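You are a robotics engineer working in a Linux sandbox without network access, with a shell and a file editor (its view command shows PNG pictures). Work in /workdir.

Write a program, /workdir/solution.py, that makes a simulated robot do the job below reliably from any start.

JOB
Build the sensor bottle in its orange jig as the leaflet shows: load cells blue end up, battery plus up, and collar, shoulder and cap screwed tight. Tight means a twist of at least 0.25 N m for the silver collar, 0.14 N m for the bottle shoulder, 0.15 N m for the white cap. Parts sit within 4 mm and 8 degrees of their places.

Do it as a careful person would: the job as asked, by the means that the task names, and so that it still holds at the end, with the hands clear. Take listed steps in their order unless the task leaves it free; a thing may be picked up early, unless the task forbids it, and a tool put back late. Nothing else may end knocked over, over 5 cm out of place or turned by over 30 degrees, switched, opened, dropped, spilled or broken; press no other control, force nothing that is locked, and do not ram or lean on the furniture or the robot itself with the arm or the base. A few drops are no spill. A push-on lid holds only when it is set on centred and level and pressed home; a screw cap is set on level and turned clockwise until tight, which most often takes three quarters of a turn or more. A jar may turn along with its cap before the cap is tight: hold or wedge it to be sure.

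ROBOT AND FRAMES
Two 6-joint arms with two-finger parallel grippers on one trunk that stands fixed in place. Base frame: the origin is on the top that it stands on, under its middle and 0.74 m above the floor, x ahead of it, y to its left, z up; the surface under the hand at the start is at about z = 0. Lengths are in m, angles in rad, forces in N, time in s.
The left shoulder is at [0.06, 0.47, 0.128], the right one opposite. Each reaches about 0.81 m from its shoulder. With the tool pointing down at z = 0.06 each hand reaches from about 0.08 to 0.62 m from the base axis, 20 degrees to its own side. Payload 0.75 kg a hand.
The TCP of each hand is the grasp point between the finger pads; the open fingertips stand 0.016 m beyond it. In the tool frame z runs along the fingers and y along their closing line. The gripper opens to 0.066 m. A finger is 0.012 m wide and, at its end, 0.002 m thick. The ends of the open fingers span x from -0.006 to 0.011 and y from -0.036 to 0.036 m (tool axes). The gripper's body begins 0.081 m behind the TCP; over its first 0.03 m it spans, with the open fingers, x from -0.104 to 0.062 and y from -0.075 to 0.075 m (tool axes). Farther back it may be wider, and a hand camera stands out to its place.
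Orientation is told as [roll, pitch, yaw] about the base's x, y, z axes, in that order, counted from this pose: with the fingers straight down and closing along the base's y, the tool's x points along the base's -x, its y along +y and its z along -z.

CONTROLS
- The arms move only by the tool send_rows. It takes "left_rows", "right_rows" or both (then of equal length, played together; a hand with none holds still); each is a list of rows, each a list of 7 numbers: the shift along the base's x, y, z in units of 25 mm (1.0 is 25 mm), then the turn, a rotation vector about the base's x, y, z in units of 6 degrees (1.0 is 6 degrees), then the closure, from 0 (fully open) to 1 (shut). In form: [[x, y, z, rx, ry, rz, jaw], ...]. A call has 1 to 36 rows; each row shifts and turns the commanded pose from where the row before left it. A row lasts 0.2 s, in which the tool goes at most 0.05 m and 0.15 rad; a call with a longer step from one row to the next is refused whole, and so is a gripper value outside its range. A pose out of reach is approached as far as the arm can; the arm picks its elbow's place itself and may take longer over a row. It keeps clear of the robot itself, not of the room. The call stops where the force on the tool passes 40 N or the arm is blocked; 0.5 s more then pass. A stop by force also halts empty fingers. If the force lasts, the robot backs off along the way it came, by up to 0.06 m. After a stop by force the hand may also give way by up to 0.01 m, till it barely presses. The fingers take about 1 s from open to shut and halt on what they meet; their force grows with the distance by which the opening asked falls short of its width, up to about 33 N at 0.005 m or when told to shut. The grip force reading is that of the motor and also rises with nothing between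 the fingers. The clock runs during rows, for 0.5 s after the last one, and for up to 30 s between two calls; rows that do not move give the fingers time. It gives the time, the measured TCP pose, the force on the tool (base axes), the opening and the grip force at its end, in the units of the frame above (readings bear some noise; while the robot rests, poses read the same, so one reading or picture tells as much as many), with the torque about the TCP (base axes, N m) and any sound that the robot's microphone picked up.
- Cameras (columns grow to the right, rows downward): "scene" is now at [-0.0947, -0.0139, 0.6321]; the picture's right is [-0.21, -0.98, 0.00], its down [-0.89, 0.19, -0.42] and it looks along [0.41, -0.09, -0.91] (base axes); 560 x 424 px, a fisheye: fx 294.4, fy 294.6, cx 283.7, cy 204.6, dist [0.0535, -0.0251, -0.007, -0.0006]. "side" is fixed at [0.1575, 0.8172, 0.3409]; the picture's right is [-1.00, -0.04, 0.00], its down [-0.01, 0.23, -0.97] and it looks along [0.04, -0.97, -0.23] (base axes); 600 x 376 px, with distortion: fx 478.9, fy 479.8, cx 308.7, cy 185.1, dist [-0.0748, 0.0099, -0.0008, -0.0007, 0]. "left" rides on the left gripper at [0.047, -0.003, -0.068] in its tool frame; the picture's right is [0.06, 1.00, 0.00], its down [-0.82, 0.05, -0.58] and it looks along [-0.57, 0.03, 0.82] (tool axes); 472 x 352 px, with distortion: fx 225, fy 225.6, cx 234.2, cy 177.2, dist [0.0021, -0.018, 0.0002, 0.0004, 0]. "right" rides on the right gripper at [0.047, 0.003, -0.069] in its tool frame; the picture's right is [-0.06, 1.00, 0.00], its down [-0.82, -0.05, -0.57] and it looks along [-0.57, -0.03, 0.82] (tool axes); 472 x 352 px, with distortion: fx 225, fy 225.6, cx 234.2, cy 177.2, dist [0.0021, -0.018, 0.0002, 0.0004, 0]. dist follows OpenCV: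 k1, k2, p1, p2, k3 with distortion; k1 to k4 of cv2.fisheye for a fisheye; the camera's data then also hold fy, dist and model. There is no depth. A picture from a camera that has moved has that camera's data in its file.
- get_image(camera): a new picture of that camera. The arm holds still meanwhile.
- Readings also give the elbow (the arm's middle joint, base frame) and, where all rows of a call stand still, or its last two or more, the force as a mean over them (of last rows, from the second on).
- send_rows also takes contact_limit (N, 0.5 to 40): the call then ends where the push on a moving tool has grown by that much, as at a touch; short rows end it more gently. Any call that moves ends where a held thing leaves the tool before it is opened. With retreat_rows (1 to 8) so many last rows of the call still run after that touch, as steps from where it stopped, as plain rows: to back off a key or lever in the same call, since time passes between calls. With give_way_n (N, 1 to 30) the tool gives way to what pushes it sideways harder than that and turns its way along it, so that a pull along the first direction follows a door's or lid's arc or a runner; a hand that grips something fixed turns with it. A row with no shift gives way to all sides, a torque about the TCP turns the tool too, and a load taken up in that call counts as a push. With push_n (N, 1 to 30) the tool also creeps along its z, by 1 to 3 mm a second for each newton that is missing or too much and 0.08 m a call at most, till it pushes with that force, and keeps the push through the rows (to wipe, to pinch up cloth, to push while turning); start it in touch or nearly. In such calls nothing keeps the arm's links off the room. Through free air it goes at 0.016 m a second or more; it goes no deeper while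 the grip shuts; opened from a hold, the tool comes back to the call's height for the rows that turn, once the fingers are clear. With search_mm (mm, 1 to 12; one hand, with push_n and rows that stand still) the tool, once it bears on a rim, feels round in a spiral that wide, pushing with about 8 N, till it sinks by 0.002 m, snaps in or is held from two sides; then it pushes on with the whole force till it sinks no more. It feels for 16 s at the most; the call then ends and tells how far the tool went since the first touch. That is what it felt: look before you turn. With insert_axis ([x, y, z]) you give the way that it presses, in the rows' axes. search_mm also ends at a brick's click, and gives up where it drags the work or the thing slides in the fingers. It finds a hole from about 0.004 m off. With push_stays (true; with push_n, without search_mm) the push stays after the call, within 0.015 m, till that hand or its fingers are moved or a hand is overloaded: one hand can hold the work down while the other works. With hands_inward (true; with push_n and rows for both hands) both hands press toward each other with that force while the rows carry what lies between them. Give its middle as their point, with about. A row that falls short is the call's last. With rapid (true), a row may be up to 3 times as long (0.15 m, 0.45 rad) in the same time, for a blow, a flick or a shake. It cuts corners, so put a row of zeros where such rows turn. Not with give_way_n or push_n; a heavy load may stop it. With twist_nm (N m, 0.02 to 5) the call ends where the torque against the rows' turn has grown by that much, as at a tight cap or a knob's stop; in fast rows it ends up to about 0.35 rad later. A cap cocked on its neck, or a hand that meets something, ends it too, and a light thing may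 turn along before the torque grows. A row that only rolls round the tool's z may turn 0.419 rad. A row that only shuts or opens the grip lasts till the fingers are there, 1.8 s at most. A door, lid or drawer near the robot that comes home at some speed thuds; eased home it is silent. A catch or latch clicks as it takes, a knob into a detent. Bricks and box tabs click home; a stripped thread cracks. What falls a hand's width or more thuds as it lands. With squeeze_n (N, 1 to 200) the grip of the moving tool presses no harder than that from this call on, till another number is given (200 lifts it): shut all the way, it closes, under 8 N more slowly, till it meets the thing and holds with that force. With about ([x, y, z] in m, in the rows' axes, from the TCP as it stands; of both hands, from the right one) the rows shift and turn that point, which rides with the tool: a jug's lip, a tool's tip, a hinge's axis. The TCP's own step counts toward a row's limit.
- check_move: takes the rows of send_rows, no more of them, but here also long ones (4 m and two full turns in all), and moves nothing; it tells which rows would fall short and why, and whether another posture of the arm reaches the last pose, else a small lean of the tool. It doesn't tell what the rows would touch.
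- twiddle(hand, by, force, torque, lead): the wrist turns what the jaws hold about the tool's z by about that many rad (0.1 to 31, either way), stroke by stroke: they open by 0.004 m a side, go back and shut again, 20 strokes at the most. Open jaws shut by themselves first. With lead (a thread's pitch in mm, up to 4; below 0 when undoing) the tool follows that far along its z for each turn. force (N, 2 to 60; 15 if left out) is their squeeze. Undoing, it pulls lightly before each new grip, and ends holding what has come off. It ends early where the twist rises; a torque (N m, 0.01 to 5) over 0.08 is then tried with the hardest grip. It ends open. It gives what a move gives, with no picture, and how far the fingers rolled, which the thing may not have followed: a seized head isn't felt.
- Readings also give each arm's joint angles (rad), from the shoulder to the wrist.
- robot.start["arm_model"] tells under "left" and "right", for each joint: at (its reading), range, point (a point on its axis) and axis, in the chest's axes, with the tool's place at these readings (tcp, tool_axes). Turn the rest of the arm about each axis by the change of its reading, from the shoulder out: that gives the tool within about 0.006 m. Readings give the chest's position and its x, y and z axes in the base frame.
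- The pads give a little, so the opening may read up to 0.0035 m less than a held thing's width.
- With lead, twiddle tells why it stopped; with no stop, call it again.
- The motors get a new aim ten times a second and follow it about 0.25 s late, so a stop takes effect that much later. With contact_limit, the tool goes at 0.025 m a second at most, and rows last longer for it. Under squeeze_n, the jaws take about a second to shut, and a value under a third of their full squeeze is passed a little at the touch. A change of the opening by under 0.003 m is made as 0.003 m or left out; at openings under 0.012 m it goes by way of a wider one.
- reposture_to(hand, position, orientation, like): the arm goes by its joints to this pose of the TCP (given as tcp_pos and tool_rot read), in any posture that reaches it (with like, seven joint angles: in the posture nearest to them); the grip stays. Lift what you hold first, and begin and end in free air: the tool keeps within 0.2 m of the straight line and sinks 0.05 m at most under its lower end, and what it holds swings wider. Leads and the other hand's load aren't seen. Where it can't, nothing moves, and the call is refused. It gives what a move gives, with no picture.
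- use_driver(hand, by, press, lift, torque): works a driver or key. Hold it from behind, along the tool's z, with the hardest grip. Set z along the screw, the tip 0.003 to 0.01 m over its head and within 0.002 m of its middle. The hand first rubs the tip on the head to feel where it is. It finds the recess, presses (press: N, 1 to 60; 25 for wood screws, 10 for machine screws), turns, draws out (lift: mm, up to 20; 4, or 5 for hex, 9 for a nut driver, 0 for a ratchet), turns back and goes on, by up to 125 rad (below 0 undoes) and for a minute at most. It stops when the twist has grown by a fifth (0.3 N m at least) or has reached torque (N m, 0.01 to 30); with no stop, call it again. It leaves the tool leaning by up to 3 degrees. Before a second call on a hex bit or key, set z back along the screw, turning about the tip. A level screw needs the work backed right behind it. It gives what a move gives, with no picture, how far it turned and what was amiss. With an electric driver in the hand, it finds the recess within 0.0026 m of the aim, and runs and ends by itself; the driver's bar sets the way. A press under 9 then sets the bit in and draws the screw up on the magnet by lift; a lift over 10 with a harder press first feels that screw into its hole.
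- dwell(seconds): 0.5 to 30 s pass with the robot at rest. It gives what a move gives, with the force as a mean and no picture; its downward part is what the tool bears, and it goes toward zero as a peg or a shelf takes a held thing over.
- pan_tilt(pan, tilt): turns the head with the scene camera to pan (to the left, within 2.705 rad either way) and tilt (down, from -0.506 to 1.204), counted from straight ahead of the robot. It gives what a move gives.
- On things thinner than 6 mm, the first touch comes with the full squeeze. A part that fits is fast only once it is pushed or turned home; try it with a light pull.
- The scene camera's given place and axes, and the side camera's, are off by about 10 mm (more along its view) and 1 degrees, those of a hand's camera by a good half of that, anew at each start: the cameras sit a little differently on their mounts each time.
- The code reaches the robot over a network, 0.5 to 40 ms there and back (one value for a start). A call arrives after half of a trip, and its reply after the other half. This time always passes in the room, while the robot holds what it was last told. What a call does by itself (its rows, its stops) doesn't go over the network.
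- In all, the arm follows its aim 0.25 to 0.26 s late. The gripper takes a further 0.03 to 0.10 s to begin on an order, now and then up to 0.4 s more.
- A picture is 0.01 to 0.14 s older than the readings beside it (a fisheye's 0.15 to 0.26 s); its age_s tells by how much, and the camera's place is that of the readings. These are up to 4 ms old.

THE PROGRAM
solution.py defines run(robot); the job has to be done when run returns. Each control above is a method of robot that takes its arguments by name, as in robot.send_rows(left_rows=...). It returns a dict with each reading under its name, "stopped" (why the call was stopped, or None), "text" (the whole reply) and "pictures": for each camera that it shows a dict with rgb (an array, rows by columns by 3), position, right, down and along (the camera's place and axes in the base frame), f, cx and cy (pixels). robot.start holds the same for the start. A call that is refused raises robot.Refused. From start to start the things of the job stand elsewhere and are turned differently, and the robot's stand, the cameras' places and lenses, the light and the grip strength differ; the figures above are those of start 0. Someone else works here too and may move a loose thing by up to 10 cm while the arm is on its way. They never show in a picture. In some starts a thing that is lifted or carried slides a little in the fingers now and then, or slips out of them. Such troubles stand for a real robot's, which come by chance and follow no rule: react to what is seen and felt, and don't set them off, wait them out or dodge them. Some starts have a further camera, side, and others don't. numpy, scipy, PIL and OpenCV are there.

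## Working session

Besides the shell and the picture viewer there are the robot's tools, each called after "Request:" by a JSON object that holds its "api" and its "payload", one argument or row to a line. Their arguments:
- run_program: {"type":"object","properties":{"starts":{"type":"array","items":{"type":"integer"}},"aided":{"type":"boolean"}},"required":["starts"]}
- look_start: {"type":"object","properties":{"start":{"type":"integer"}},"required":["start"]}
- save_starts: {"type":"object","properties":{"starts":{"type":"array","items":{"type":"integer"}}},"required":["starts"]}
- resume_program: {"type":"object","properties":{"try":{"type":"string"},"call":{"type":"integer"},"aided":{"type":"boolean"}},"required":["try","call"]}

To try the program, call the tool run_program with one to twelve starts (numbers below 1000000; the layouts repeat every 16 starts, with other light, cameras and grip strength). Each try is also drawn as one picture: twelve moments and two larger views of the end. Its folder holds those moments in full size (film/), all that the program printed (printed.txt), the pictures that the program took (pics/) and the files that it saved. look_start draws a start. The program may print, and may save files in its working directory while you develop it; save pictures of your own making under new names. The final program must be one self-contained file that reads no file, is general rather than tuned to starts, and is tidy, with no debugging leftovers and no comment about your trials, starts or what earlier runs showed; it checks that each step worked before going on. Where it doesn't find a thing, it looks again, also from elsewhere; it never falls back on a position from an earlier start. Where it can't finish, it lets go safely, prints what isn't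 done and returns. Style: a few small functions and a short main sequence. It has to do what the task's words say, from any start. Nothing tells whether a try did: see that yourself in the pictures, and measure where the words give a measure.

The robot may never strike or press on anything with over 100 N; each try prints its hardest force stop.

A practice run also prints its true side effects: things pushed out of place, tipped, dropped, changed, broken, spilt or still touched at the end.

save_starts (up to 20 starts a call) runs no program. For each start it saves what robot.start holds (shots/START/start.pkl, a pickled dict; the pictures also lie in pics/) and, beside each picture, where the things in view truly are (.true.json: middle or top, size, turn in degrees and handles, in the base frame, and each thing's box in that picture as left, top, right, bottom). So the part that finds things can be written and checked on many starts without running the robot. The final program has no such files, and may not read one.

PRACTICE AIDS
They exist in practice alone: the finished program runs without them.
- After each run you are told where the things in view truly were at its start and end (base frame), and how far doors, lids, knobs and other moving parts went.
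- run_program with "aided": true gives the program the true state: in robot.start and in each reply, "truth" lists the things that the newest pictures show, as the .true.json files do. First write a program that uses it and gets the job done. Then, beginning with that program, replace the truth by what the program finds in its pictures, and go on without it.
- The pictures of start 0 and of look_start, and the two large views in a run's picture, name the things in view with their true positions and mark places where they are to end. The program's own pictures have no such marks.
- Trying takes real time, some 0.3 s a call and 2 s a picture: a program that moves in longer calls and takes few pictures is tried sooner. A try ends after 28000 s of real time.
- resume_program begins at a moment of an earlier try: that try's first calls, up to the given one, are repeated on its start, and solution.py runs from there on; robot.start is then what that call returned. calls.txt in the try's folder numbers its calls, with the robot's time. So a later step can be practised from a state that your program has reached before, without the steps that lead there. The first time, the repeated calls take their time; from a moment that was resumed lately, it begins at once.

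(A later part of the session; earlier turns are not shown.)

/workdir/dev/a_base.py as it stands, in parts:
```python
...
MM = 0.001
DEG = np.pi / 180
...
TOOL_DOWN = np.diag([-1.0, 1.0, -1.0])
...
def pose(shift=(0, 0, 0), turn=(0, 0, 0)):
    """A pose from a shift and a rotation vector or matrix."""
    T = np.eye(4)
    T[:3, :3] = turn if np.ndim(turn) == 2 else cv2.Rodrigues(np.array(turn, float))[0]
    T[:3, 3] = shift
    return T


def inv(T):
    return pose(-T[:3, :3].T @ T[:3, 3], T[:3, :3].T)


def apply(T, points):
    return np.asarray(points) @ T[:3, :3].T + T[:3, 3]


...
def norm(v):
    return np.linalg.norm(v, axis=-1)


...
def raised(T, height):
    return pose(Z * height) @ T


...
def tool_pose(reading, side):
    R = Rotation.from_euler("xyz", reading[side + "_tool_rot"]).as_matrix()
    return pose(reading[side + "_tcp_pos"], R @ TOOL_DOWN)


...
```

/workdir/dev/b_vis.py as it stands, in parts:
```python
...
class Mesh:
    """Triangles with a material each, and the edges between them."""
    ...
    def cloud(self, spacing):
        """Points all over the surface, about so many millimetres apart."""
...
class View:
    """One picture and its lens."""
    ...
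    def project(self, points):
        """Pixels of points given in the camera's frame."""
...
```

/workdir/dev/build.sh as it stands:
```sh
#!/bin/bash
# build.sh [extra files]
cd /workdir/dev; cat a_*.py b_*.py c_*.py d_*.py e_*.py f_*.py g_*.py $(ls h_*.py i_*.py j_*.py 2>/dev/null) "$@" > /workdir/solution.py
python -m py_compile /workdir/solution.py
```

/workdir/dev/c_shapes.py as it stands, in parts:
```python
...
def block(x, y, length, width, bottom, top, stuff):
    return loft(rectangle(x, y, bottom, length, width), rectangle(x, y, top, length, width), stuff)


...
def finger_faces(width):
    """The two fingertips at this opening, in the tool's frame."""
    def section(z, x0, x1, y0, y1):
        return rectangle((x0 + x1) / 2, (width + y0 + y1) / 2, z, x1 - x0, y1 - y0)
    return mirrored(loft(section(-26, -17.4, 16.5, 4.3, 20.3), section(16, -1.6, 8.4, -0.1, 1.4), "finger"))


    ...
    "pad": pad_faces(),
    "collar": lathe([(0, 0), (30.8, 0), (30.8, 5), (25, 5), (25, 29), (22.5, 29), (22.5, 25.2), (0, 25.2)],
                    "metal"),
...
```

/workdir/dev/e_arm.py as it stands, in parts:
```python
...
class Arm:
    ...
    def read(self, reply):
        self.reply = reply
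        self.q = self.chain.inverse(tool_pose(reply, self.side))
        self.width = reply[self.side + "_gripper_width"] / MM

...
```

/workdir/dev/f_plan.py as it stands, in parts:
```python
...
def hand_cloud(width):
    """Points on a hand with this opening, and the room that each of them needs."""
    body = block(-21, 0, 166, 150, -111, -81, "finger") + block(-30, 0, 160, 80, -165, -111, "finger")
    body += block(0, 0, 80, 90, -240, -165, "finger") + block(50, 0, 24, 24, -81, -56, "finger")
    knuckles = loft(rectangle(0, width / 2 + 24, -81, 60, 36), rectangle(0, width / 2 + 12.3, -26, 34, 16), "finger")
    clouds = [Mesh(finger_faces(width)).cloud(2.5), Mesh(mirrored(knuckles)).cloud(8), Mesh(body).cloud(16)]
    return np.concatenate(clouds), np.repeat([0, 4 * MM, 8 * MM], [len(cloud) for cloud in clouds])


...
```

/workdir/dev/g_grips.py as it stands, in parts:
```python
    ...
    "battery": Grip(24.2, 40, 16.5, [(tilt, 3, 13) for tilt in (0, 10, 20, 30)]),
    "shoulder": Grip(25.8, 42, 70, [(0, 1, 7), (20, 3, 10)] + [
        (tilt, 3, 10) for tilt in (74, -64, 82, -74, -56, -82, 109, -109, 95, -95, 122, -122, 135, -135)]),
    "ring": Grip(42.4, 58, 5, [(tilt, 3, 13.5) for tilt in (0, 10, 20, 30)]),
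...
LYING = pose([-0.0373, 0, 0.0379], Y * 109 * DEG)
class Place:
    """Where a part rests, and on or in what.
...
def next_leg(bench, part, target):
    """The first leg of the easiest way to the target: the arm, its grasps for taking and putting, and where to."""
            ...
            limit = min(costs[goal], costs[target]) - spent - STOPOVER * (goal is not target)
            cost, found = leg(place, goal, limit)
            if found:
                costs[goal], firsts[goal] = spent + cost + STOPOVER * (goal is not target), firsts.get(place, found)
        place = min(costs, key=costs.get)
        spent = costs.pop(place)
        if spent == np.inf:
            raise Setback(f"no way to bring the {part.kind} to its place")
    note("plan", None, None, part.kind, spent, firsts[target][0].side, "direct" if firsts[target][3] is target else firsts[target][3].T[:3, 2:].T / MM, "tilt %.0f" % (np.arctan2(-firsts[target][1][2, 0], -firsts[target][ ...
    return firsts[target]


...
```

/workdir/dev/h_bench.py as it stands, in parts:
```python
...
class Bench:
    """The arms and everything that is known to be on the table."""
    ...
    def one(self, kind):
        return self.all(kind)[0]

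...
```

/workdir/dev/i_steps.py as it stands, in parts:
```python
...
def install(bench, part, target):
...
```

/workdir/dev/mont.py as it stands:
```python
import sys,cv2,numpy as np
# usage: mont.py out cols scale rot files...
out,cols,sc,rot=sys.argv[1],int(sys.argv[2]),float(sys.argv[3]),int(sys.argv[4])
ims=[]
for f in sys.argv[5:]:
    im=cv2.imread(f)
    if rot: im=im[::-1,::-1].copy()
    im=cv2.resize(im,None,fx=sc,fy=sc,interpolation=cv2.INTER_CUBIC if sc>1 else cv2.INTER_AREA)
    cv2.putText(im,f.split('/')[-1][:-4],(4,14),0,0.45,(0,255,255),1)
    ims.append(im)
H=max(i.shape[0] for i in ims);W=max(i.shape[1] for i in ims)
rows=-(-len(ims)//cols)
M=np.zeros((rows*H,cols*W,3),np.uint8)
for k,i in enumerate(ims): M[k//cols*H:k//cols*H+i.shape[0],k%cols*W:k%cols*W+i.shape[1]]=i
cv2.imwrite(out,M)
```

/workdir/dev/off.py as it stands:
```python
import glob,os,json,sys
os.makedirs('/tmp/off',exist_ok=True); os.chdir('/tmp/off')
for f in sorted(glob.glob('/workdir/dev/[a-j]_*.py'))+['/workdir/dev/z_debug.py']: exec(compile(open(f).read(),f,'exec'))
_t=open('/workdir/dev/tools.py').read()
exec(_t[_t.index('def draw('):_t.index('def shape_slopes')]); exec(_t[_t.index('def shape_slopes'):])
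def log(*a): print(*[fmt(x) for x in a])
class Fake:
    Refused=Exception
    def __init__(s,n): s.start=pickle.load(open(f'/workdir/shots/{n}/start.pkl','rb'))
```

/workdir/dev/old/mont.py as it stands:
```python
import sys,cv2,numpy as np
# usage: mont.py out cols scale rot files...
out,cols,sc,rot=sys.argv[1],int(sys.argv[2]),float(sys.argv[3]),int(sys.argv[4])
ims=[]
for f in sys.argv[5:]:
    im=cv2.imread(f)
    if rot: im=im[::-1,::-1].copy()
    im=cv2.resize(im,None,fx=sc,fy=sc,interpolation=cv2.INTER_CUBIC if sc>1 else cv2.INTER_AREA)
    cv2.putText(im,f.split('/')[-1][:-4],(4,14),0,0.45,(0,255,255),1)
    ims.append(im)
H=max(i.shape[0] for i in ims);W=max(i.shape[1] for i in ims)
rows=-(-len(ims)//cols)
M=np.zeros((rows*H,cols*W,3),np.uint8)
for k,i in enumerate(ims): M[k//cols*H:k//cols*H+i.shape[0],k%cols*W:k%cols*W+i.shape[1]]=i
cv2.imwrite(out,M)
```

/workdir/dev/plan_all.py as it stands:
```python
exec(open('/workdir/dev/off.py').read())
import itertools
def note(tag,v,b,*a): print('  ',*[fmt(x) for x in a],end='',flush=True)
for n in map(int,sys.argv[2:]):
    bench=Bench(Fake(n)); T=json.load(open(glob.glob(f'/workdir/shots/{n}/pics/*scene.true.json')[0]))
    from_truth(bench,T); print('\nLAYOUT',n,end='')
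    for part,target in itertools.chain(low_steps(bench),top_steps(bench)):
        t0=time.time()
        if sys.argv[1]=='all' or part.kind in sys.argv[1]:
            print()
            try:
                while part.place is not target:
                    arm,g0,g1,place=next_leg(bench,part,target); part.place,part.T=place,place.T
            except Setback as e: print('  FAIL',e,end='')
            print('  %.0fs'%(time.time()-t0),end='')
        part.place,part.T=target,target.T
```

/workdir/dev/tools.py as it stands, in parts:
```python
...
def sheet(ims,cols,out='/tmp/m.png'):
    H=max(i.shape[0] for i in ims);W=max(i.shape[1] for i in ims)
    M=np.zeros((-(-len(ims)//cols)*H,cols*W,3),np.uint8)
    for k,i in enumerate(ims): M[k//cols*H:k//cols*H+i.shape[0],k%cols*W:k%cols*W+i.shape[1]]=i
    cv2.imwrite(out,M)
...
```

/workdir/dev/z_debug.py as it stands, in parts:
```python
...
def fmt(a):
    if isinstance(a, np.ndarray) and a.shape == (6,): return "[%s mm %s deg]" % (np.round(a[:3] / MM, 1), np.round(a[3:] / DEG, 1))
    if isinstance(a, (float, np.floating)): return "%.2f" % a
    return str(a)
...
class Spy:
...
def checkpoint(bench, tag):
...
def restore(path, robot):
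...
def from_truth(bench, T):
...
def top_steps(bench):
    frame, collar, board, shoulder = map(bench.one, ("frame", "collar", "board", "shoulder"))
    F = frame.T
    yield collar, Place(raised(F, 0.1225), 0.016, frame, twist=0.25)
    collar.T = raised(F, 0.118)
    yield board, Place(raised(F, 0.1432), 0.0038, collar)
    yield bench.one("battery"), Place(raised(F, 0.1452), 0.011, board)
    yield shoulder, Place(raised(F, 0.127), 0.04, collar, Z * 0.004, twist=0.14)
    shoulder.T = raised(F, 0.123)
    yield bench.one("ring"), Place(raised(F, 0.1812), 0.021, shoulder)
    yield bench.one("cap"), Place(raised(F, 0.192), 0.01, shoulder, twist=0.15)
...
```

```bash
cd /workdir; cat runs/029_start0/log.txt | cut -c1-260
```

```text
  14 fingers left 
      [[-1.6  8.7  6.7] mm [-0.6 -0.3 -0.1] deg] 1.00 
      [[-4.8 10.8 -3.5] mm [-0.1  1.2 -2. ] deg] 0.85 
      [[-1.5  8.7  6.8] mm [-0.6 -0.3 -0. ] deg] 0.98 
      [[-1.6  8.7  6.8] mm [-0.6 -0.2 -0.1] deg] 0.97 
      [[-1.6  8.7  6.8] mm [-0.6 -0.3 -0.1] deg] 1.00
  14 calibrate left [[-1.8  2.9  3.2] mm [-0.9  1.1 -1. ] deg] 0.89/343
  14 calibrate left [[-0.9  0.7  5.3] mm [ 0.2 -0.2 -0.3] deg] 0.73/229
  14 calibrate left [[0.2 0.  0.9] mm [ 0.1 -0.  -0.4] deg] 0.71/241
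  14 calibrate left [[ 0.5  0.6 -0.8] mm [ 0.  -0.   0.2] deg] 0.92/361
  14 calibrate left [[0.6 0.5 0.6] mm [-0.1  0.1  0.3] deg] 0.89/347
  27 fingers right 
      [[ 4.   1.2 -7. ] mm [ 0.1  0.4 -0.4] deg] 1.00 
      [[ 4.   1.2 -6.9] mm [ 0.1  0.3 -0.4] deg] 0.97 
      [[ 4.   1.2 -6.9] mm [ 0.1  0.4 -0.4] deg] 0.97 
      [[ 4.   1.2 -7. ] mm [ 0.   0.3 -0.4] deg] 0.84 
      [[ 4.   1.2 -6.8] mm [ 0.   0.4 -0.4] deg] 0.84
  27 calibrate right [[9.9 7.4 5.1] mm [-2.1  0.7  0.8] deg] 0.89/360
  27 calibrate right [[-2.  -1.6 -1.7] mm [ 0.2 -0.3 -0.3] deg] 0.88/374
  27 calibrate right [[ 0.2  0.4 -0.2] mm [-0.  -0.  -0.1] deg] 0.89/391
  27 calibrate right [[-1.3  1.4  4.3] mm [ 0.  -0.1 -0.3] deg] 0.80/272
  27 calibrate right [[-1.2 -1.   2.2] mm [ 0.  -0.1 -0.4] deg] 0.73/287
  27 === checkpoint calibrated real 52 s
  27 plan collar 0.23 left direct tilt -0
  30 see collar [[-0.4  0.9  0.5] mm [ 0. -0. -0.] deg] 0.83/402
  32 see collar [[-0.1  0.1  0.1] mm [-0.1  0.  -0. ] deg] 0.86/443
  38 lowered 0.61 [[-0.3 -0.9 -0.6] mm [-0.3  0.1 -0. ] deg]
  39 gripped 50.70
  42 see collar [[-0.3 -1.1  0.9] mm [-0.8  1.8 -0.2] deg] 0.65/367
  44 see collar [[-0.2  0.4  0.4] mm [ 1.2 -1.1 -0.2] deg] 0.71/393
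  47 see frame [[-0.1 -0.1  0.1] mm [-0. -0.  0.] deg] collar [[ 0.1  0.  -0. ] mm [ 0.1 -0.1 -0. ] deg] 0.85/131 0.70/380
  54 mouth [[ 0.3  0.1 17.3] mm [-0.2  0.2  0.1] deg]
  69 PECK collar height 0.6 [[ 0.1 -0.5  0.6] mm [-2.3 -0.5  0.1] deg] [3.4, -9.8, 11.1]
  81 stroke collar [11 10 14 13 12  7 11 11 10 12  7  9] [255.  -20.  122.5] [254.7 -17.4 146.7]
  92 see collar [[-0.2  0.4  0.1] mm [-0.2  0.1 -0. ] deg] 0.69/370
 100 lowered -0.41 [[0.2 0.4 0.4] mm [-0.   0.  -0.1] deg]
 101 gripped 49.80
 124 stroke collar [ 6 11  8 12 11 14 10 10 11 12 10  9 15 15 12 13 14 15 15 12  9 11 12] [254.8 -19.6 122.6] [254.5 -18.5 145.3]
 133 see collar [[ 0.2 -0.1 -1.6] mm [-0.2  0.   0. ] deg] 0.71/363
 142 lowered -0.50 [[-1.   0.7  0.5] mm [-0.3 -0.1 -0.6] deg]
 143 gripped 50.80
 166 stroke collar [12 14 12 11 11 11 12  9 11 12  6 12 14 11 15 10 10 13  9 15 11  5 13] [255.  -19.7 121. ] [254.1 -20.1 143.4]
 177 see collar [[ 0.1  0.1 -1.9] mm [-0.1  0.1  0. ] deg] 0.71/358
 183 lowered 0.08 [[ 0.5  0.1 -0.1] mm [-1.  -0.2 -0.4] deg]
 184 gripped 50.00
 204 stroke collar [10 12 16 11 15  9 14 14 12 14 11  8  7 12 12 13 16 15 17 46] [255.1 -19.6 119.1] [256.6 -17.7 145.5]
 211 see collar [[-0.7 -0.2 -1.6] mm [-0.3 -0.4  2.6] deg] 0.77/374
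 211 placed collar [[-0.6  0.2 -5. ] mm [-0.3 -0.4  2.6] deg] [([0.255, -0.02, 0.132], 45.0, 0)] [([0.255, -0.02, 0.066], -90.0, 0)]
 211 === checkpoint collar real 198 s
 211 plan board 1.32 right direct tilt -0
 216 see board [[ 0.3 -1.2  0.6] mm [ 0.4 -0.4  0. ] deg] 1.00/277
 220 see board [[-0.1  0.1  0.1] mm [ 0.2 -0.3 -0. ] deg] 1.00/273
 228 lowered -0.08 [[ 0.3 -0.1  0.1] mm [-0.3  0.3 -0.1] deg]
 229 gripped 29.10
 231 see board [[-0.   0.5  0.2] mm [ 0.5 -0.4 -0.2] deg] 1.00/265
 233 see board [[-0.1  0.2 -0.3] mm [0.9 0.3 0.1] deg] 0.90/238
 236 see collar [[-0.2 -0.4  0.3] mm [-0.2 -0.5  0. ] deg] board [[-0.  -0.3  0.3] mm [-0.6 -0.1 -0. ] deg] 0.65/207 0.79/247
 242 mouth [[-0.1  0.3  5. ] mm [-0.5  0.3  0.1] deg]
 247 PECK board height -2.8 [[-0.1  0.6 -2.8] mm [-0.3  0.3  0.1] deg] [4.2, 7.6, 8.0]
 254 see board [[-1.3  0.6 -1. ] mm [3.8 0.1 0.4] deg] 0.57/152
 254 placed board [[-1.3  0.6 -1. ] mm [3.8 0.1 0.4] deg] [([0.254, -0.021, 0.148], -144.0, 0)] [([0.255, -0.02, 0.066], -90.0, 0)]
 254 === checkpoint board real 232 s
 254 plan battery 0.36 right direct tilt -0
 257 see battery [[ 0.  -0.2  1.2] mm [-0.2  0.1 -0. ] deg] 1.00/144
 259 see battery [[-0.1 -0.4  0.3] mm [-0.1  0.1  0. ] deg] 0.99/152
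 266 lowered 0.38 [[-0.1 -0.  -0.4] mm [0.  0.  0.3] deg]
 267 gripped 22.80
 269 see battery [[0.1 0.3 0.7] mm [-0.5  0.3 -0.1] deg] 0.99/150
 271 see battery [[ 0.  -0.1  0.1] mm [-0.  -0.1  0.1] deg] 0.99/147
 276 see board [[-2.1 -0.7  0.4] mm [ 0.  -0.1  0. ] deg] battery [[ 0. -0. -0.] mm [-0.1  0.   0. ] deg] 0.43/88 0.99/147
 282 mouth [[ 0.5  0.9 10.9] mm [-0.4 -0.2  0. ] deg]
 315 PECK battery height -2.3 [[ 0.2 -0.1 -2.3] mm [ 2.6 -1.4 -0.1] deg] [3.5, 8.0, 14.4]
 323 see battery [[-2.1 -1.6 -0.6] mm [-2.5  0.9 -0.5] deg] 0.98/110
 323 placed battery [[-2.1 -1.6 -0.6] mm [-2.5  0.9 -0.5] deg] [([0.254, -0.021, 0.154], 88.0, 0)] [([0.255, -0.02, 0.066], -90.0, 0)]
 323 === checkpoint battery real 279 s
```

```bash
cd /workdir; python dev/mont.py /tmp/m.png 3 0.55 0 runs/029_start0/ov/{0047,0133,0236,0254,0276,0323}.jpg; ls runs/029_start0 runs/029_start0/pics | head -60; python - <<'E'
import glob,json
fs=sorted(glob.glob('/workdir/runs/029_start0/**/*.true.json',recursive=True)); print(len(fs), fs[-3:])
E
```

```text
runs/029_start0:
calls.txt
film
film.png
log.txt
ov
pics
printed.txt
solution.py
state_battery.pkl
state_board.pkl
state_calibrated.pkl
state_collar.pkl

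runs/029_start0/pics:
000_left.json
000_left.png
000_right.json
000_right.png
000_scene.json
000_scene.png
000_side.json
000_side.png
006_left.json
006_left.png
008_left.json
008_left.png
012_left.json
012_left.png
015_left.json
015_left.png
019_left.json
019_left.png
024_right.json
024_right.png
027_right.json
027_right.png
031_right.json
031_right.png
035_right.json
035_right.png
038_right.json
038_right.png
044_left.json
044_left.png
046_left.json
046_left.png
057_left.json
057_left.png
059_left.json
059_left.png
063_left.json
063_left.png
113_left.json
113_left.png
159_left.json
159_left.png
207_left.json
207_left.png
243_left.json
0 []
```

View /tmp/m.png

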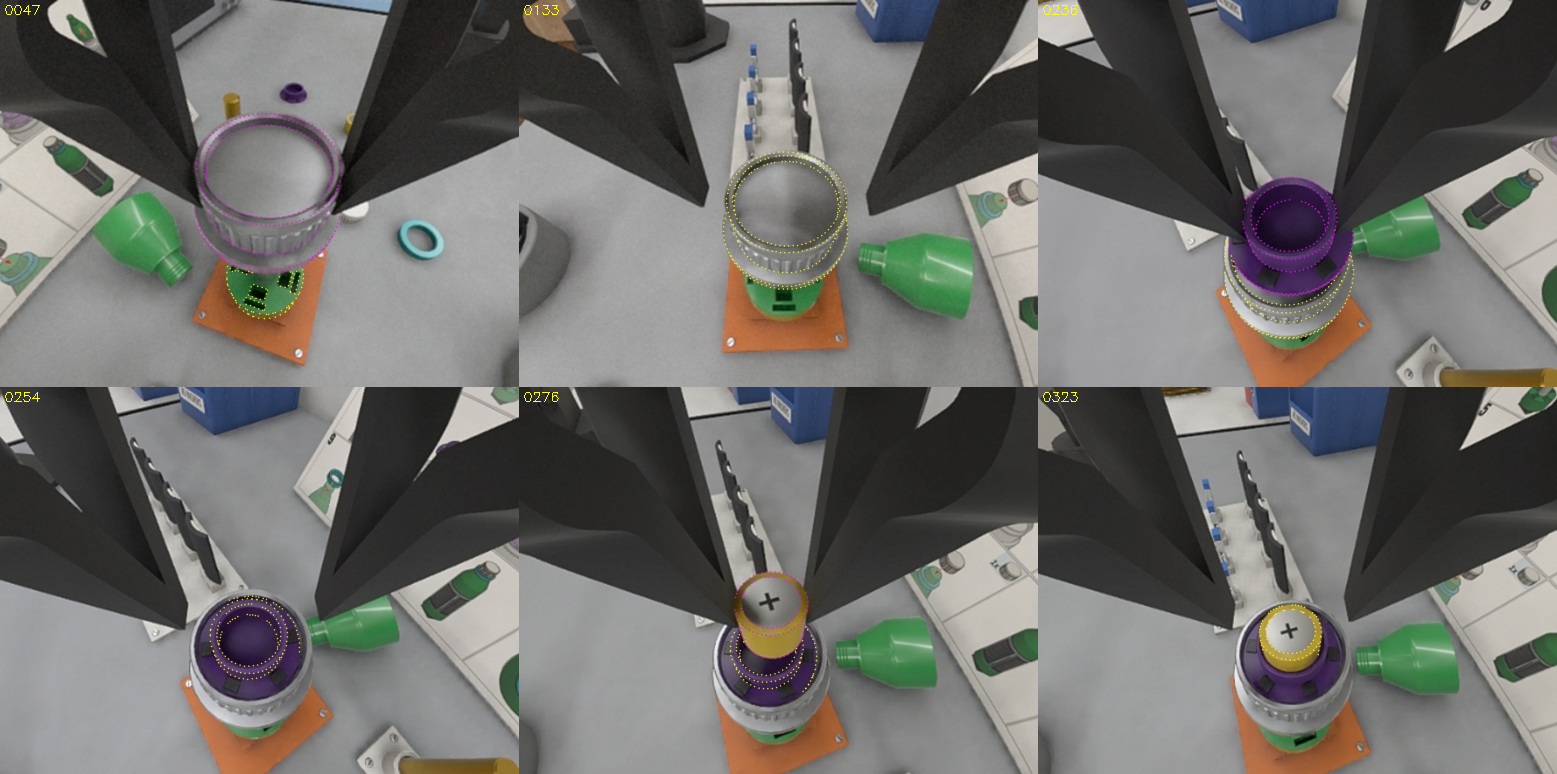

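```bash
cd /workdir; head -50 runs/029_start0/calls.txt | cut -c1-150 | tail -22; wc -l runs/029_start0/calls.txt; cat > /tmp/h.py <<'E'
exec(open('/workdir/dev/off.py').read())
ims=[]
for n in (0,3):
    r=Fake(n)
    for cam in ('side','scene'):
        if cam not in r.start['pictures']: continue
        v=View(r.start['pictures'][cam])
        im=np.clip(255*(r.start['pictures'][cam]['rgb']/255.)**0.5,0,255).astype(np.uint8)[...,::-1]
        T=tool_pose(r.start,'left'); c=v.project(apply(inv(v.T)@T,[0,0,-0.08])).astype(int)
        R=130 if cam=='side' else 85; sc=500/(2*R)
        M=np.array([[sc,0,-(c[0]-R)*sc],[0,sc,-(c[1]-R)*sc]])
        im=cv2.warpAffine(im,M,(500,500),flags=cv2.INTER_CUBIC)
        for f in block(-21,0,166,150,-111,-81,'finger')+finger_faces(66):
            p=v.project(apply(inv(v.T)@T,np.array(f[0])*MM))@M[:,:2].T+M[:,2]
            cv2.polylines(im,[p.astype(np.int32)],True,(0,255,255),1)
        ims.append(im)
sheet(ims[:3],3)
E
python /tmp/h.py
```

```text
29 108.8 s send_rows
30 108.8 s get_image
31 109.8 s send_rows
32 109.9 s get_image
33 110.7 s send_rows
34 111.4 s send_rows
35 112.2 s send_rows
36 112.9 s send_rows
37 113.7 s send_rows
38 114.4 s send_rows
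39 116.0 s send_rows
40 117.3 s send_rows
41 118.1 s send_rows
42 118.1 s get_image
43 121.5 s send_rows
44 121.5 s get_image
45 122.5 s send_rows
46 123.2 s send_rows
47 123.3 s get_image
48 124.1 s send_rows
49 124.9 s send_rows
50 125.6 s send_rows
323 runs/029_start0/calls.txt
```

View /tmp/m.png

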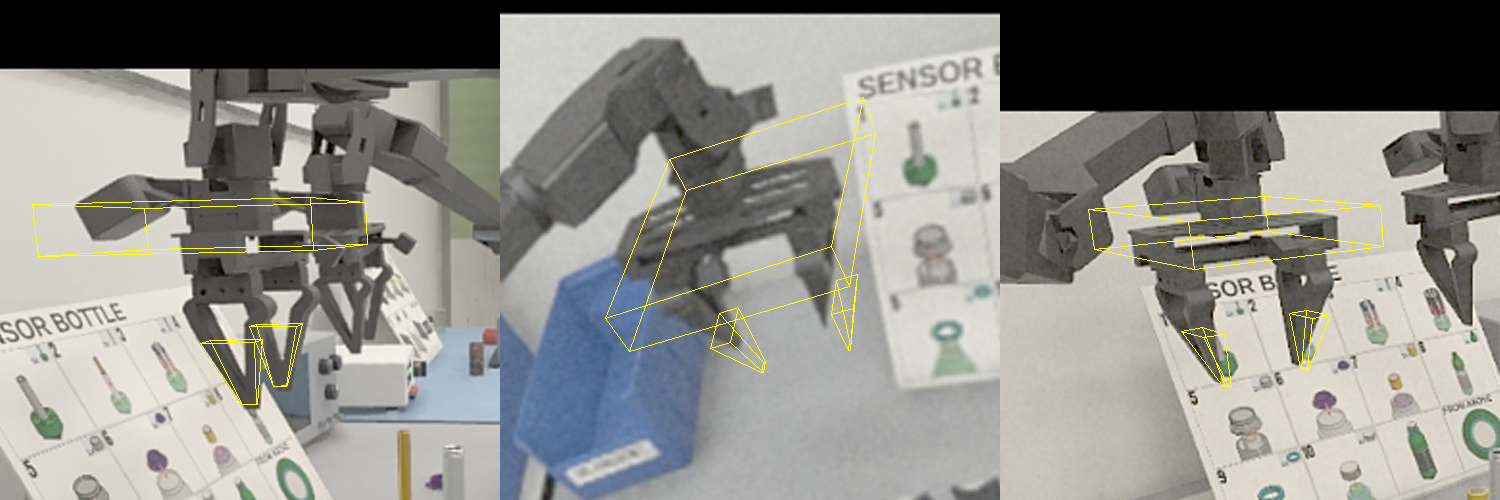

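```bash
cd /workdir/dev; python - <<'E'
s=open('f_plan.py').read()
s=s.replace('''    body = block(-21, 0, 166, 150, -111, -81, "finger") + block(-30, 0, 160, 80, -165, -111, "finger")
    body += block(0, 0, 80, 90, -240, -165, "finger") + block(50, 0, 24, 24, -81, -56, "finger")
''','''    body = block(0, 0, 76, 150, -111, -81, "finger") + block(-21, 0, 166, 56, -150, -81, "finger")
    body += block(0, 0, 80, 90, -240, -111, "finger") + block(50, 0, 24, 24, -81, -56, "finger")
''')
open('f_plan.py','w').write(s)
s=open('c_shapes.py').read()
s=s.replace("(22.5, 29), (22.5, 25.2), (0, 25.2)]","(22.7, 29), (22.7, 24), (0, 24)]")
open('c_shapes.py','w').write(s)
s=open('z_debug.py').read()
s=s.replace("Place(raised(F, 0.1432), 0.0038, collar)","Place(raised(F, 0.1416), 0.005, collar)").replace("0.1452","0.1434").replace("collar.T = raised(F, 0.118)","collar.T = raised(F, 0.1176)")
open('z_debug.py','w').write(s)
E
cd /workdir; (python dev/plan_all.py shoulder 0 > /tmp/a.txt 2>&1 &) ; python dev/plan_all.py cap 15; sleep 20; cat /tmp/a.txt
```

```text
LAYOUT 15
   cap 4.08 right [[   0.    0. 1000.]
 [ 100.  -40.    0.]] tilt 15   cap 0.72 left direct tilt -0  8s
LAYOUT 0
   shoulder 7.24 left [[   0.   945.5 -325.6]
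 [ 120.    22.7   37.9]] tilt -122   shoulder 3.35 left [[   0.    0. 1000.]
 [ 120.   60.    0.]] tilt 74   shoulder 0.17 right direct tilt -0  18s
```

```bash
cd /workdir/dev; cat > t6.py <<'E'

def run(robot):
    robot = Spy(robot)
    bench = restore("/workdir/runs/029_start0/state_battery.pkl", robot)
    for part, target in top_steps(bench):
        if part.kind in ("collar", "board", "battery"):
            part.T = target.T
            continue
        install(bench, part, target)
        checkpoint(bench, part.kind)
E
./build.sh z_debug.py t6.py
```

```text
(no output)
```

Request:
{"api": "resume_program", "payload": {
  "try": "029_start0",
  "call": 323,
  "aided": true
}}

```text
start 0: the program crashed; ended at 446 s after 14 calls; force stops 0; side effects: sb shoulder is still touched; picture: runs/030_start0/film.png
truly, at the start (base frame, m): load cell middle [0.225, 0.277, 0.038], turned 0.0 degrees; black grip pad middle [0.281, 0.277, 0.051], turned 180.0 degrees; load cell middle [0.225, 0.222, 0.038], turned 0.0 degrees; black grip pad middle [0.281, 0.222, 0.051], turned 180.0 degrees; load cell middle [0.225, 0.167, 0.038], turned 0.0 degrees; black grip pad middle [0.281, 0.167, 0.051], turned 180.0 degrees; load cell middle [0.225, 0.112, 0.038], turned 0.0 degrees; black grip pad middle [0.281, 0.112, 0.051], turned 180.0 degrees; brass weight middle [0.32, -0.125, 0.062], turned -90.0 degrees; purple sensor board middle [0.304, -0.31, 0.007], turned -175.0 degrees; yellow battery middle [0.205, -0.256, 0.011], turned 74.0 degrees; teal light ring middle [0.118, -0.112, 0.005], turned 55.0 degrees; silver collar middle [0.147, 0.007, 0.015], turned 7.0 degrees; bottle shoulder middle [0.362, -0.014, 0.025], turned 66.0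 degrees; white cap middle [0.192, -0.125, 0.009], turned -129.0 degrees; bottle frame middle [0.255, -0.02, 0.066], turned -90.0 degrees
truly, at the end (base frame, m): load cell middle [0.225, 0.277, 0.038], turned 0.0 degrees; black grip pad middle [0.281, 0.277, 0.051], turned 180.0 degrees; load cell middle [0.225, 0.222, 0.038], turned 0.0 degrees; black grip pad middle [0.281, 0.222, 0.051], turned 180.0 degrees; load cell middle [0.225, 0.167, 0.038], turned 0.0 degrees; black grip pad middle [0.281, 0.167, 0.051], turned 180.0 degrees; load cell middle [0.225, 0.112, 0.038], turned 0.0 degrees; black grip pad middle [0.281, 0.112, 0.051], turned 180.0 degrees; brass weight middle [0.32, -0.125, 0.062], turned -90.0 degrees; purple sensor board middle [0.254, -0.021, 0.148], turned -145.0 degrees; yellow battery middle [0.254, -0.021, 0.154], turned 88.0 degrees; teal light ring middle [0.118, -0.112, 0.005], turned 55.0 degrees; silver collar middle [0.255, -0.02, 0.132], turned 44.0 degrees; bottle shoulder middle [0.362, -0.014, 0.025], turned 68.0 degrees; white cap middle [0.192, -0.125, 0.009], turned -129.0 degrees; bottle frame middle [0.255, -0.02, 0.066], turned -90.0 degrees
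truly, parts that move: oscilloscope scale knob turns from 0 (shut) to 270 (open) degrees: 0 at the start, 0 to 0 on the way, 0 at the end
Traceback (most recent call last):
  File "solution.py", line 1359, in run
    install(bench, part, target)
    ~~~~~~~^^^^^^^^^^^^^^^^^^^^^
  File "solution.py", line 1225, in install
    take(bench, arm, part, take_grasp)
    ~~~~^^^^^^^^^^^^^^^^^^^^^^^^^^^^^^
  File "solution.py", line 1142, in take
    pinch(arm, part, grasp)
    ~~~~~^^^^^^^^^^^^^^^^^^
  File "solution.py", line 1118, in pinch
    feel_hold(arm)
    ~~~~~~~~~^^^^^
  File "solution.py", line 1123, in feel_hold
    raise Setback(f"the fingers do not hold the {arm.held.kind}")
<run_path>.Setback: the fingers do not hold the shoulder
```

```bash
cd /workdir; cat runs/030_start0/log.txt | cut -c1-260; ls runs/030_start0/ov runs/030_start0/film;  python dev/mont.py /tmp/m.png 2 0.7 0 runs/030_start0/ov/*.jpg
```

```text
 323 plan shoulder 7.55 left [[   0.   945.5 -325.6]
 [ 380.   -37.3   37.9]] tilt -122
 327 see shoulder [[0.1 0.6 0.9] mm [0.1 0.3 0.9] deg] 0.90/171
 329 see shoulder [[-0.2 -0.   0.2] mm [ 0.   0.3 -0.1] deg] 0.88/163
 336 lowered 0.32 [[-0.8  0.1 -0.3] mm [-0.1  0.1 -0.2] deg]
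 337 gripped 34.00
runs/030_start0/film:
00_0s.png
01_25s.png
02_47s.png
03_83s.png
04_109s.png
05_137s.png
06_166s.png
07_207s.png
08_245s.png
09_303s.png
10_354s.png
11_446s.png

runs/030_start0/ov:
0327.jpg
0329.jpg
```

View /tmp/m.png

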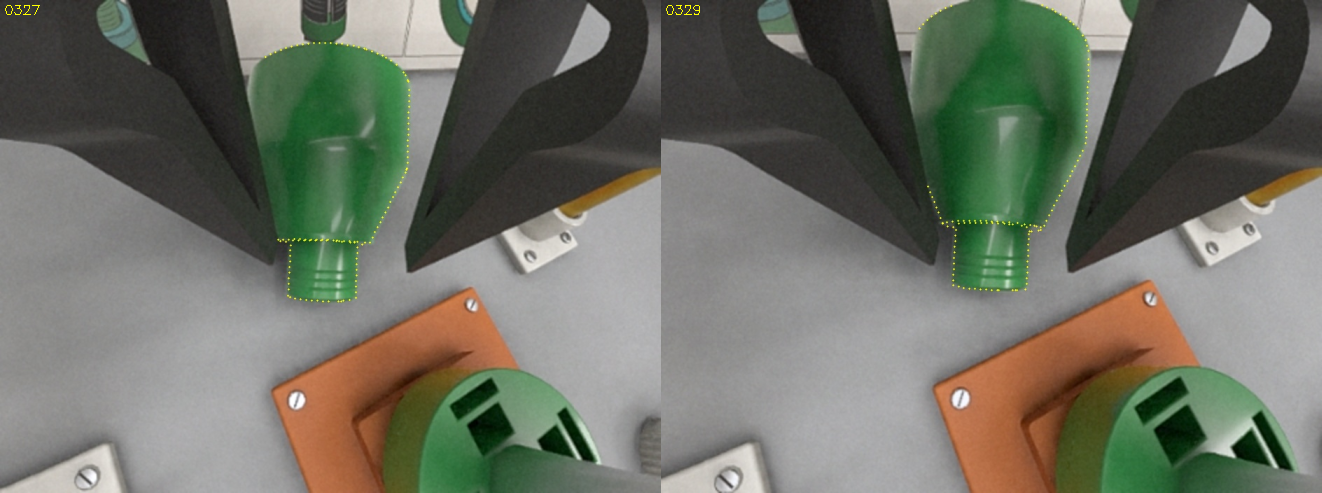

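```bash
cd /workdir; cat > /tmp/h.py <<'E'
exec(open('/workdir/dev/off.py').read())
F=Mesh(finger_faces(25.8)).cloud(0.4)/MM
for tilt in (0,20,56,64,74,82,95,109,122,135):
  for sg in (1,-1):
    out=[]
    for x in (3,1,5,-1,7,-3,9):
        for z in (10,):
            t=tilt*sg
            hand=(pose(np.array([0,0,70.]),-Y*t*DEG)@pose(turn=TOOL_DOWN)@pose(-np.array([x,0,z])))
            P=apply(hand,F); r=norm(P[:,:2])
            R=np.interp(P[:,2],[29.5,58.2],[30.8,17.4])
            d=np.where(P[:,2]>58.2,np.hypot(P[:,2]-58.2,np.maximum(r-17.4,0)),(r-R)*0.9)
            line=P[(np.abs(P[:,0])<1.0)&(P[:,2]<79)&(np.abs(P[:,1])<14.2)]
            low=apply(LYING,P*MM)[:,2].min()/MM
            out.append('x%d: %.1f/%.0f'%(x,d.min(),np.ptp(line[:,2]) if len(line) else 0))
    print(t,'  '.join(out))
E
python /tmp/h.py
```

```text
0 x3: 5.8/13  x1: 5.8/13  x5: 5.8/13  x-1: 5.8/13  x7: 5.8/13  x-3: 5.8/12  x9: 5.8/13
0 x3: 5.8/13  x1: 5.8/13  x5: 5.8/13  x-1: 5.8/13  x7: 5.8/13  x-3: 5.8/12  x9: 5.8/13
20 x3: 4.3/15  x1: 3.6/15  x5: 5.0/15  x-1: 3.0/14  x7: 5.7/14  x-3: 2.3/15  x9: 6.4/10
-20 x3: 4.6/15  x1: 5.3/14  x5: 3.9/15  x-1: 6.0/13  x7: 3.2/15  x-3: 6.6/10  x9: 2.5/14
56 x3: 4.0/16  x1: 2.3/18  x5: 5.6/14  x-1: 0.7/17  x7: 7.3/12  x-3: -4.5/15  x9: 8.9/10
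-56 x3: 4.6/16  x1: 6.3/14  x5: 3.0/16  x-1: 7.9/12  x7: 1.3/15  x-3: 9.6/10  x9: -4.3/14
64 x3: 4.3/16  x1: 2.5/16  x5: 6.1/14  x-1: 0.7/16  x7: 7.9/12  x-3: -4.5/15  x9: 9.7/10
-64 x3: 5.0/15  x1: 6.8/14  x5: 3.2/15  x-1: 8.6/12  x7: 1.4/14  x-3: 10.4/10  x9: -4.3/14
74 x3: 5.0/15  x1: 3.0/15  x5: 6.9/13  x-1: 1.1/15  x7: 8.8/12  x-3: -4.3/14  x9: 10.7/10
-74 x3: 4.5/14  x1: 6.4/14  x5: 2.7/14  x-1: 8.3/12  x7: 0.8/14  x-3: 10.1/10  x9: -4.0/13
82 x3: 4.8/14  x1: 2.9/14  x5: 6.8/13  x-1: 0.9/14  x7: 8.8/11  x-3: -4.0/14  x9: 10.7/10
-82 x3: 2.9/14  x1: 4.7/14  x5: 1.1/14  x-1: 6.5/12  x7: -1.9/14  x-3: 8.4/10  x9: -4.0/13
95 x3: 2.2/14  x1: 0.4/14  x5: 4.1/14  x-1: -2.7/14  x7: 6.0/12  x-3: -3.9/14  x9: 7.9/10
-95 x3: 0.1/14  x1: 1.8/14  x5: -2.0/14  x-1: 3.5/12  x7: -3.3/14  x-3: 5.2/10  x9: -4.2/14
109 x3: -0.8/14  x1: -2.4/15  x5: 1.0/14  x-1: -3.4/15  x7: 2.7/12  x-3: -4.3/16  x9: 4.4/10
-109 x3: -2.3/16  x1: -1.0/15  x5: -3.2/16  x-1: 0.4/13  x7: -4.2/17  x-3: 1.9/11  x9: -5.1/17
122 x3: -2.4/16  x1: -3.4/17  x5: -1.4/16  x-1: -4.4/17  x7: 0.0/13  x-3: -5.4/16  x9: 1.5/11
-122 x3: -4.0/19  x1: -2.8/18  x5: -5.2/19  x-1: -1.7/14  x7: -6.3/18  x-3: -0.5/12  x9: -7.5/16
135 x3: -4.7/18  x1: -5.9/17  x5: -3.4/18  x-1: -7.2/15  x7: -2.1/15  x-3: -8.5/12  x9: -0.8/11
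-135 x3: -9.1/19  x1: -7.7/19  x5: -10.2/17  x-1: -6.4/17  x7: -11.1/15  x-3: -5.0/13  x9: -11.9/12
```

```bash
cd /workdir/dev; python - <<'E'
s=open('g_grips.py').read()
s=s.replace('''[(0, 1, 7), (20, 3, 10)] + [
        (tilt, 3, 10) for tilt in (74, -64, 82, -74, -56, -82, 109, -109, 95, -95, 122, -122, 135, -135)]),''',
'''[(0, 1, 7), (20, 3, 10), (74, 4, 10), (-64, 2, 10), (82, 4, 10), (-74, 2, 10),
                                    (-56, 2, 10), (-82, 1, 10), (95, 5, 10), (-95, -1, 10), (109, 7.5, 10),
                                    (-109, -3, 10)]),''')
s=s.replace('firsts[target][3].T[:3, 2:].T / MM','(np.round(firsts[target][3].T[:2, 3] / MM), "up" if firsts[target][3].T[2, 2] > 0.5 else "lying")')
open('g_grips.py','w').write(s)
E
cat > plan_early.py <<'E'
exec(open('/workdir/dev/off.py').read())
def note(tag,v,b,*a): print('  ',*[fmt(x) for x in a[1:]],end='',flush=True)
for n in map(int,sys.argv[1:]):
    bench=Bench(Fake(n)); T=json.load(open(glob.glob(f'/workdir/shots/{n}/pics/*scene.true.json')[0]))
    from_truth(bench,T); part=bench.one('shoulder'); print('\nL',n,np.round((part.T[:2,3]-bench.one('jig').T[:2,3])/MM),end='')
    target=Place(raised(bench.one('frame').T, 0.127), 0.04, None, Z * 0.004, twist=0.14); t0=time.time()
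    try:
        while part.T[2,2]<0.5:
            arm,g0,g1,place=next_leg(bench,part,target); part.place,part.T=place,place.T
    except Setback as e: print('  FAIL',e,end='')
    print('  %.0fs'%(time.time()-t0),end='')
E
cd /workdir; (python dev/plan_early.py 0 1 2 3 4 5 6 7 > /tmp/a.txt 2>&1 &) ; python dev/plan_early.py 8 9 10 11 12 13 14 15 | sed 's/array//g'; sleep 10; cat /tmp/a.txt | sed 's/array//g'
```

```text
L 8 [90. 51.]   4.16 right (([ 120., -140.]), 'up') tilt 82  7s
L 9 [-86. -72.]   6.46 right (([ 157., -140.]), 'lying') tilt 109   2.81 right (([ 120., -140.]), 'up') tilt -64  14s
L 10 [158.  -1.]   3.61 left (([120., 120.]), 'up') tilt -64  8s
L 11 [-93. -72.]   2.81 right (([120., -60.]), 'up') tilt 74  7s
L 12 [-129.  -23.]   6.69 left (([380., -37.]), 'lying') tilt -109   2.85 left (([380.,  80.]), 'up') tilt -64  14s
L 13 [ -69. -121.]   2.81 right (([120., -60.]), 'up') tilt 74  8s
L 14 [-253. -184.]   4.34 right (([ 120., -140.]), 'up') tilt 82  6s
L 15 [-228. -168.]   3.46 right (([320.,  80.]), 'up') tilt 74  7s
L 0 [141.  -9.]   6.51 left (([380., -37.]), 'lying') tilt -109   2.93 left (([400., -80.]), 'up') tilt -64  20s
L 1 [ -11. -264.]   2.82 right (([ 120., -140.]), 'up') tilt 74  6s
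L 2 [-129. -421.]   2.58 right (([160., -40.]), 'up') tilt 74  5s
L 3 [ -67. -288.]   3.02 right (([140., -40.]), 'up') tilt 74  7s
L 4 [ -87. -262.]   2.79 right (([ 240., -220.]), 'up') tilt 74  3s
L 5 [ -57. -150.]   3.37 right (([ 220., -180.]), 'up') tilt 74  5s
L 6 [112. 107.]  FAIL no way to bring the shoulder to its place  1s
L 7 [189.  59.]   5.92 left (([120.,  60.]), 'up') tilt 82  11s
```

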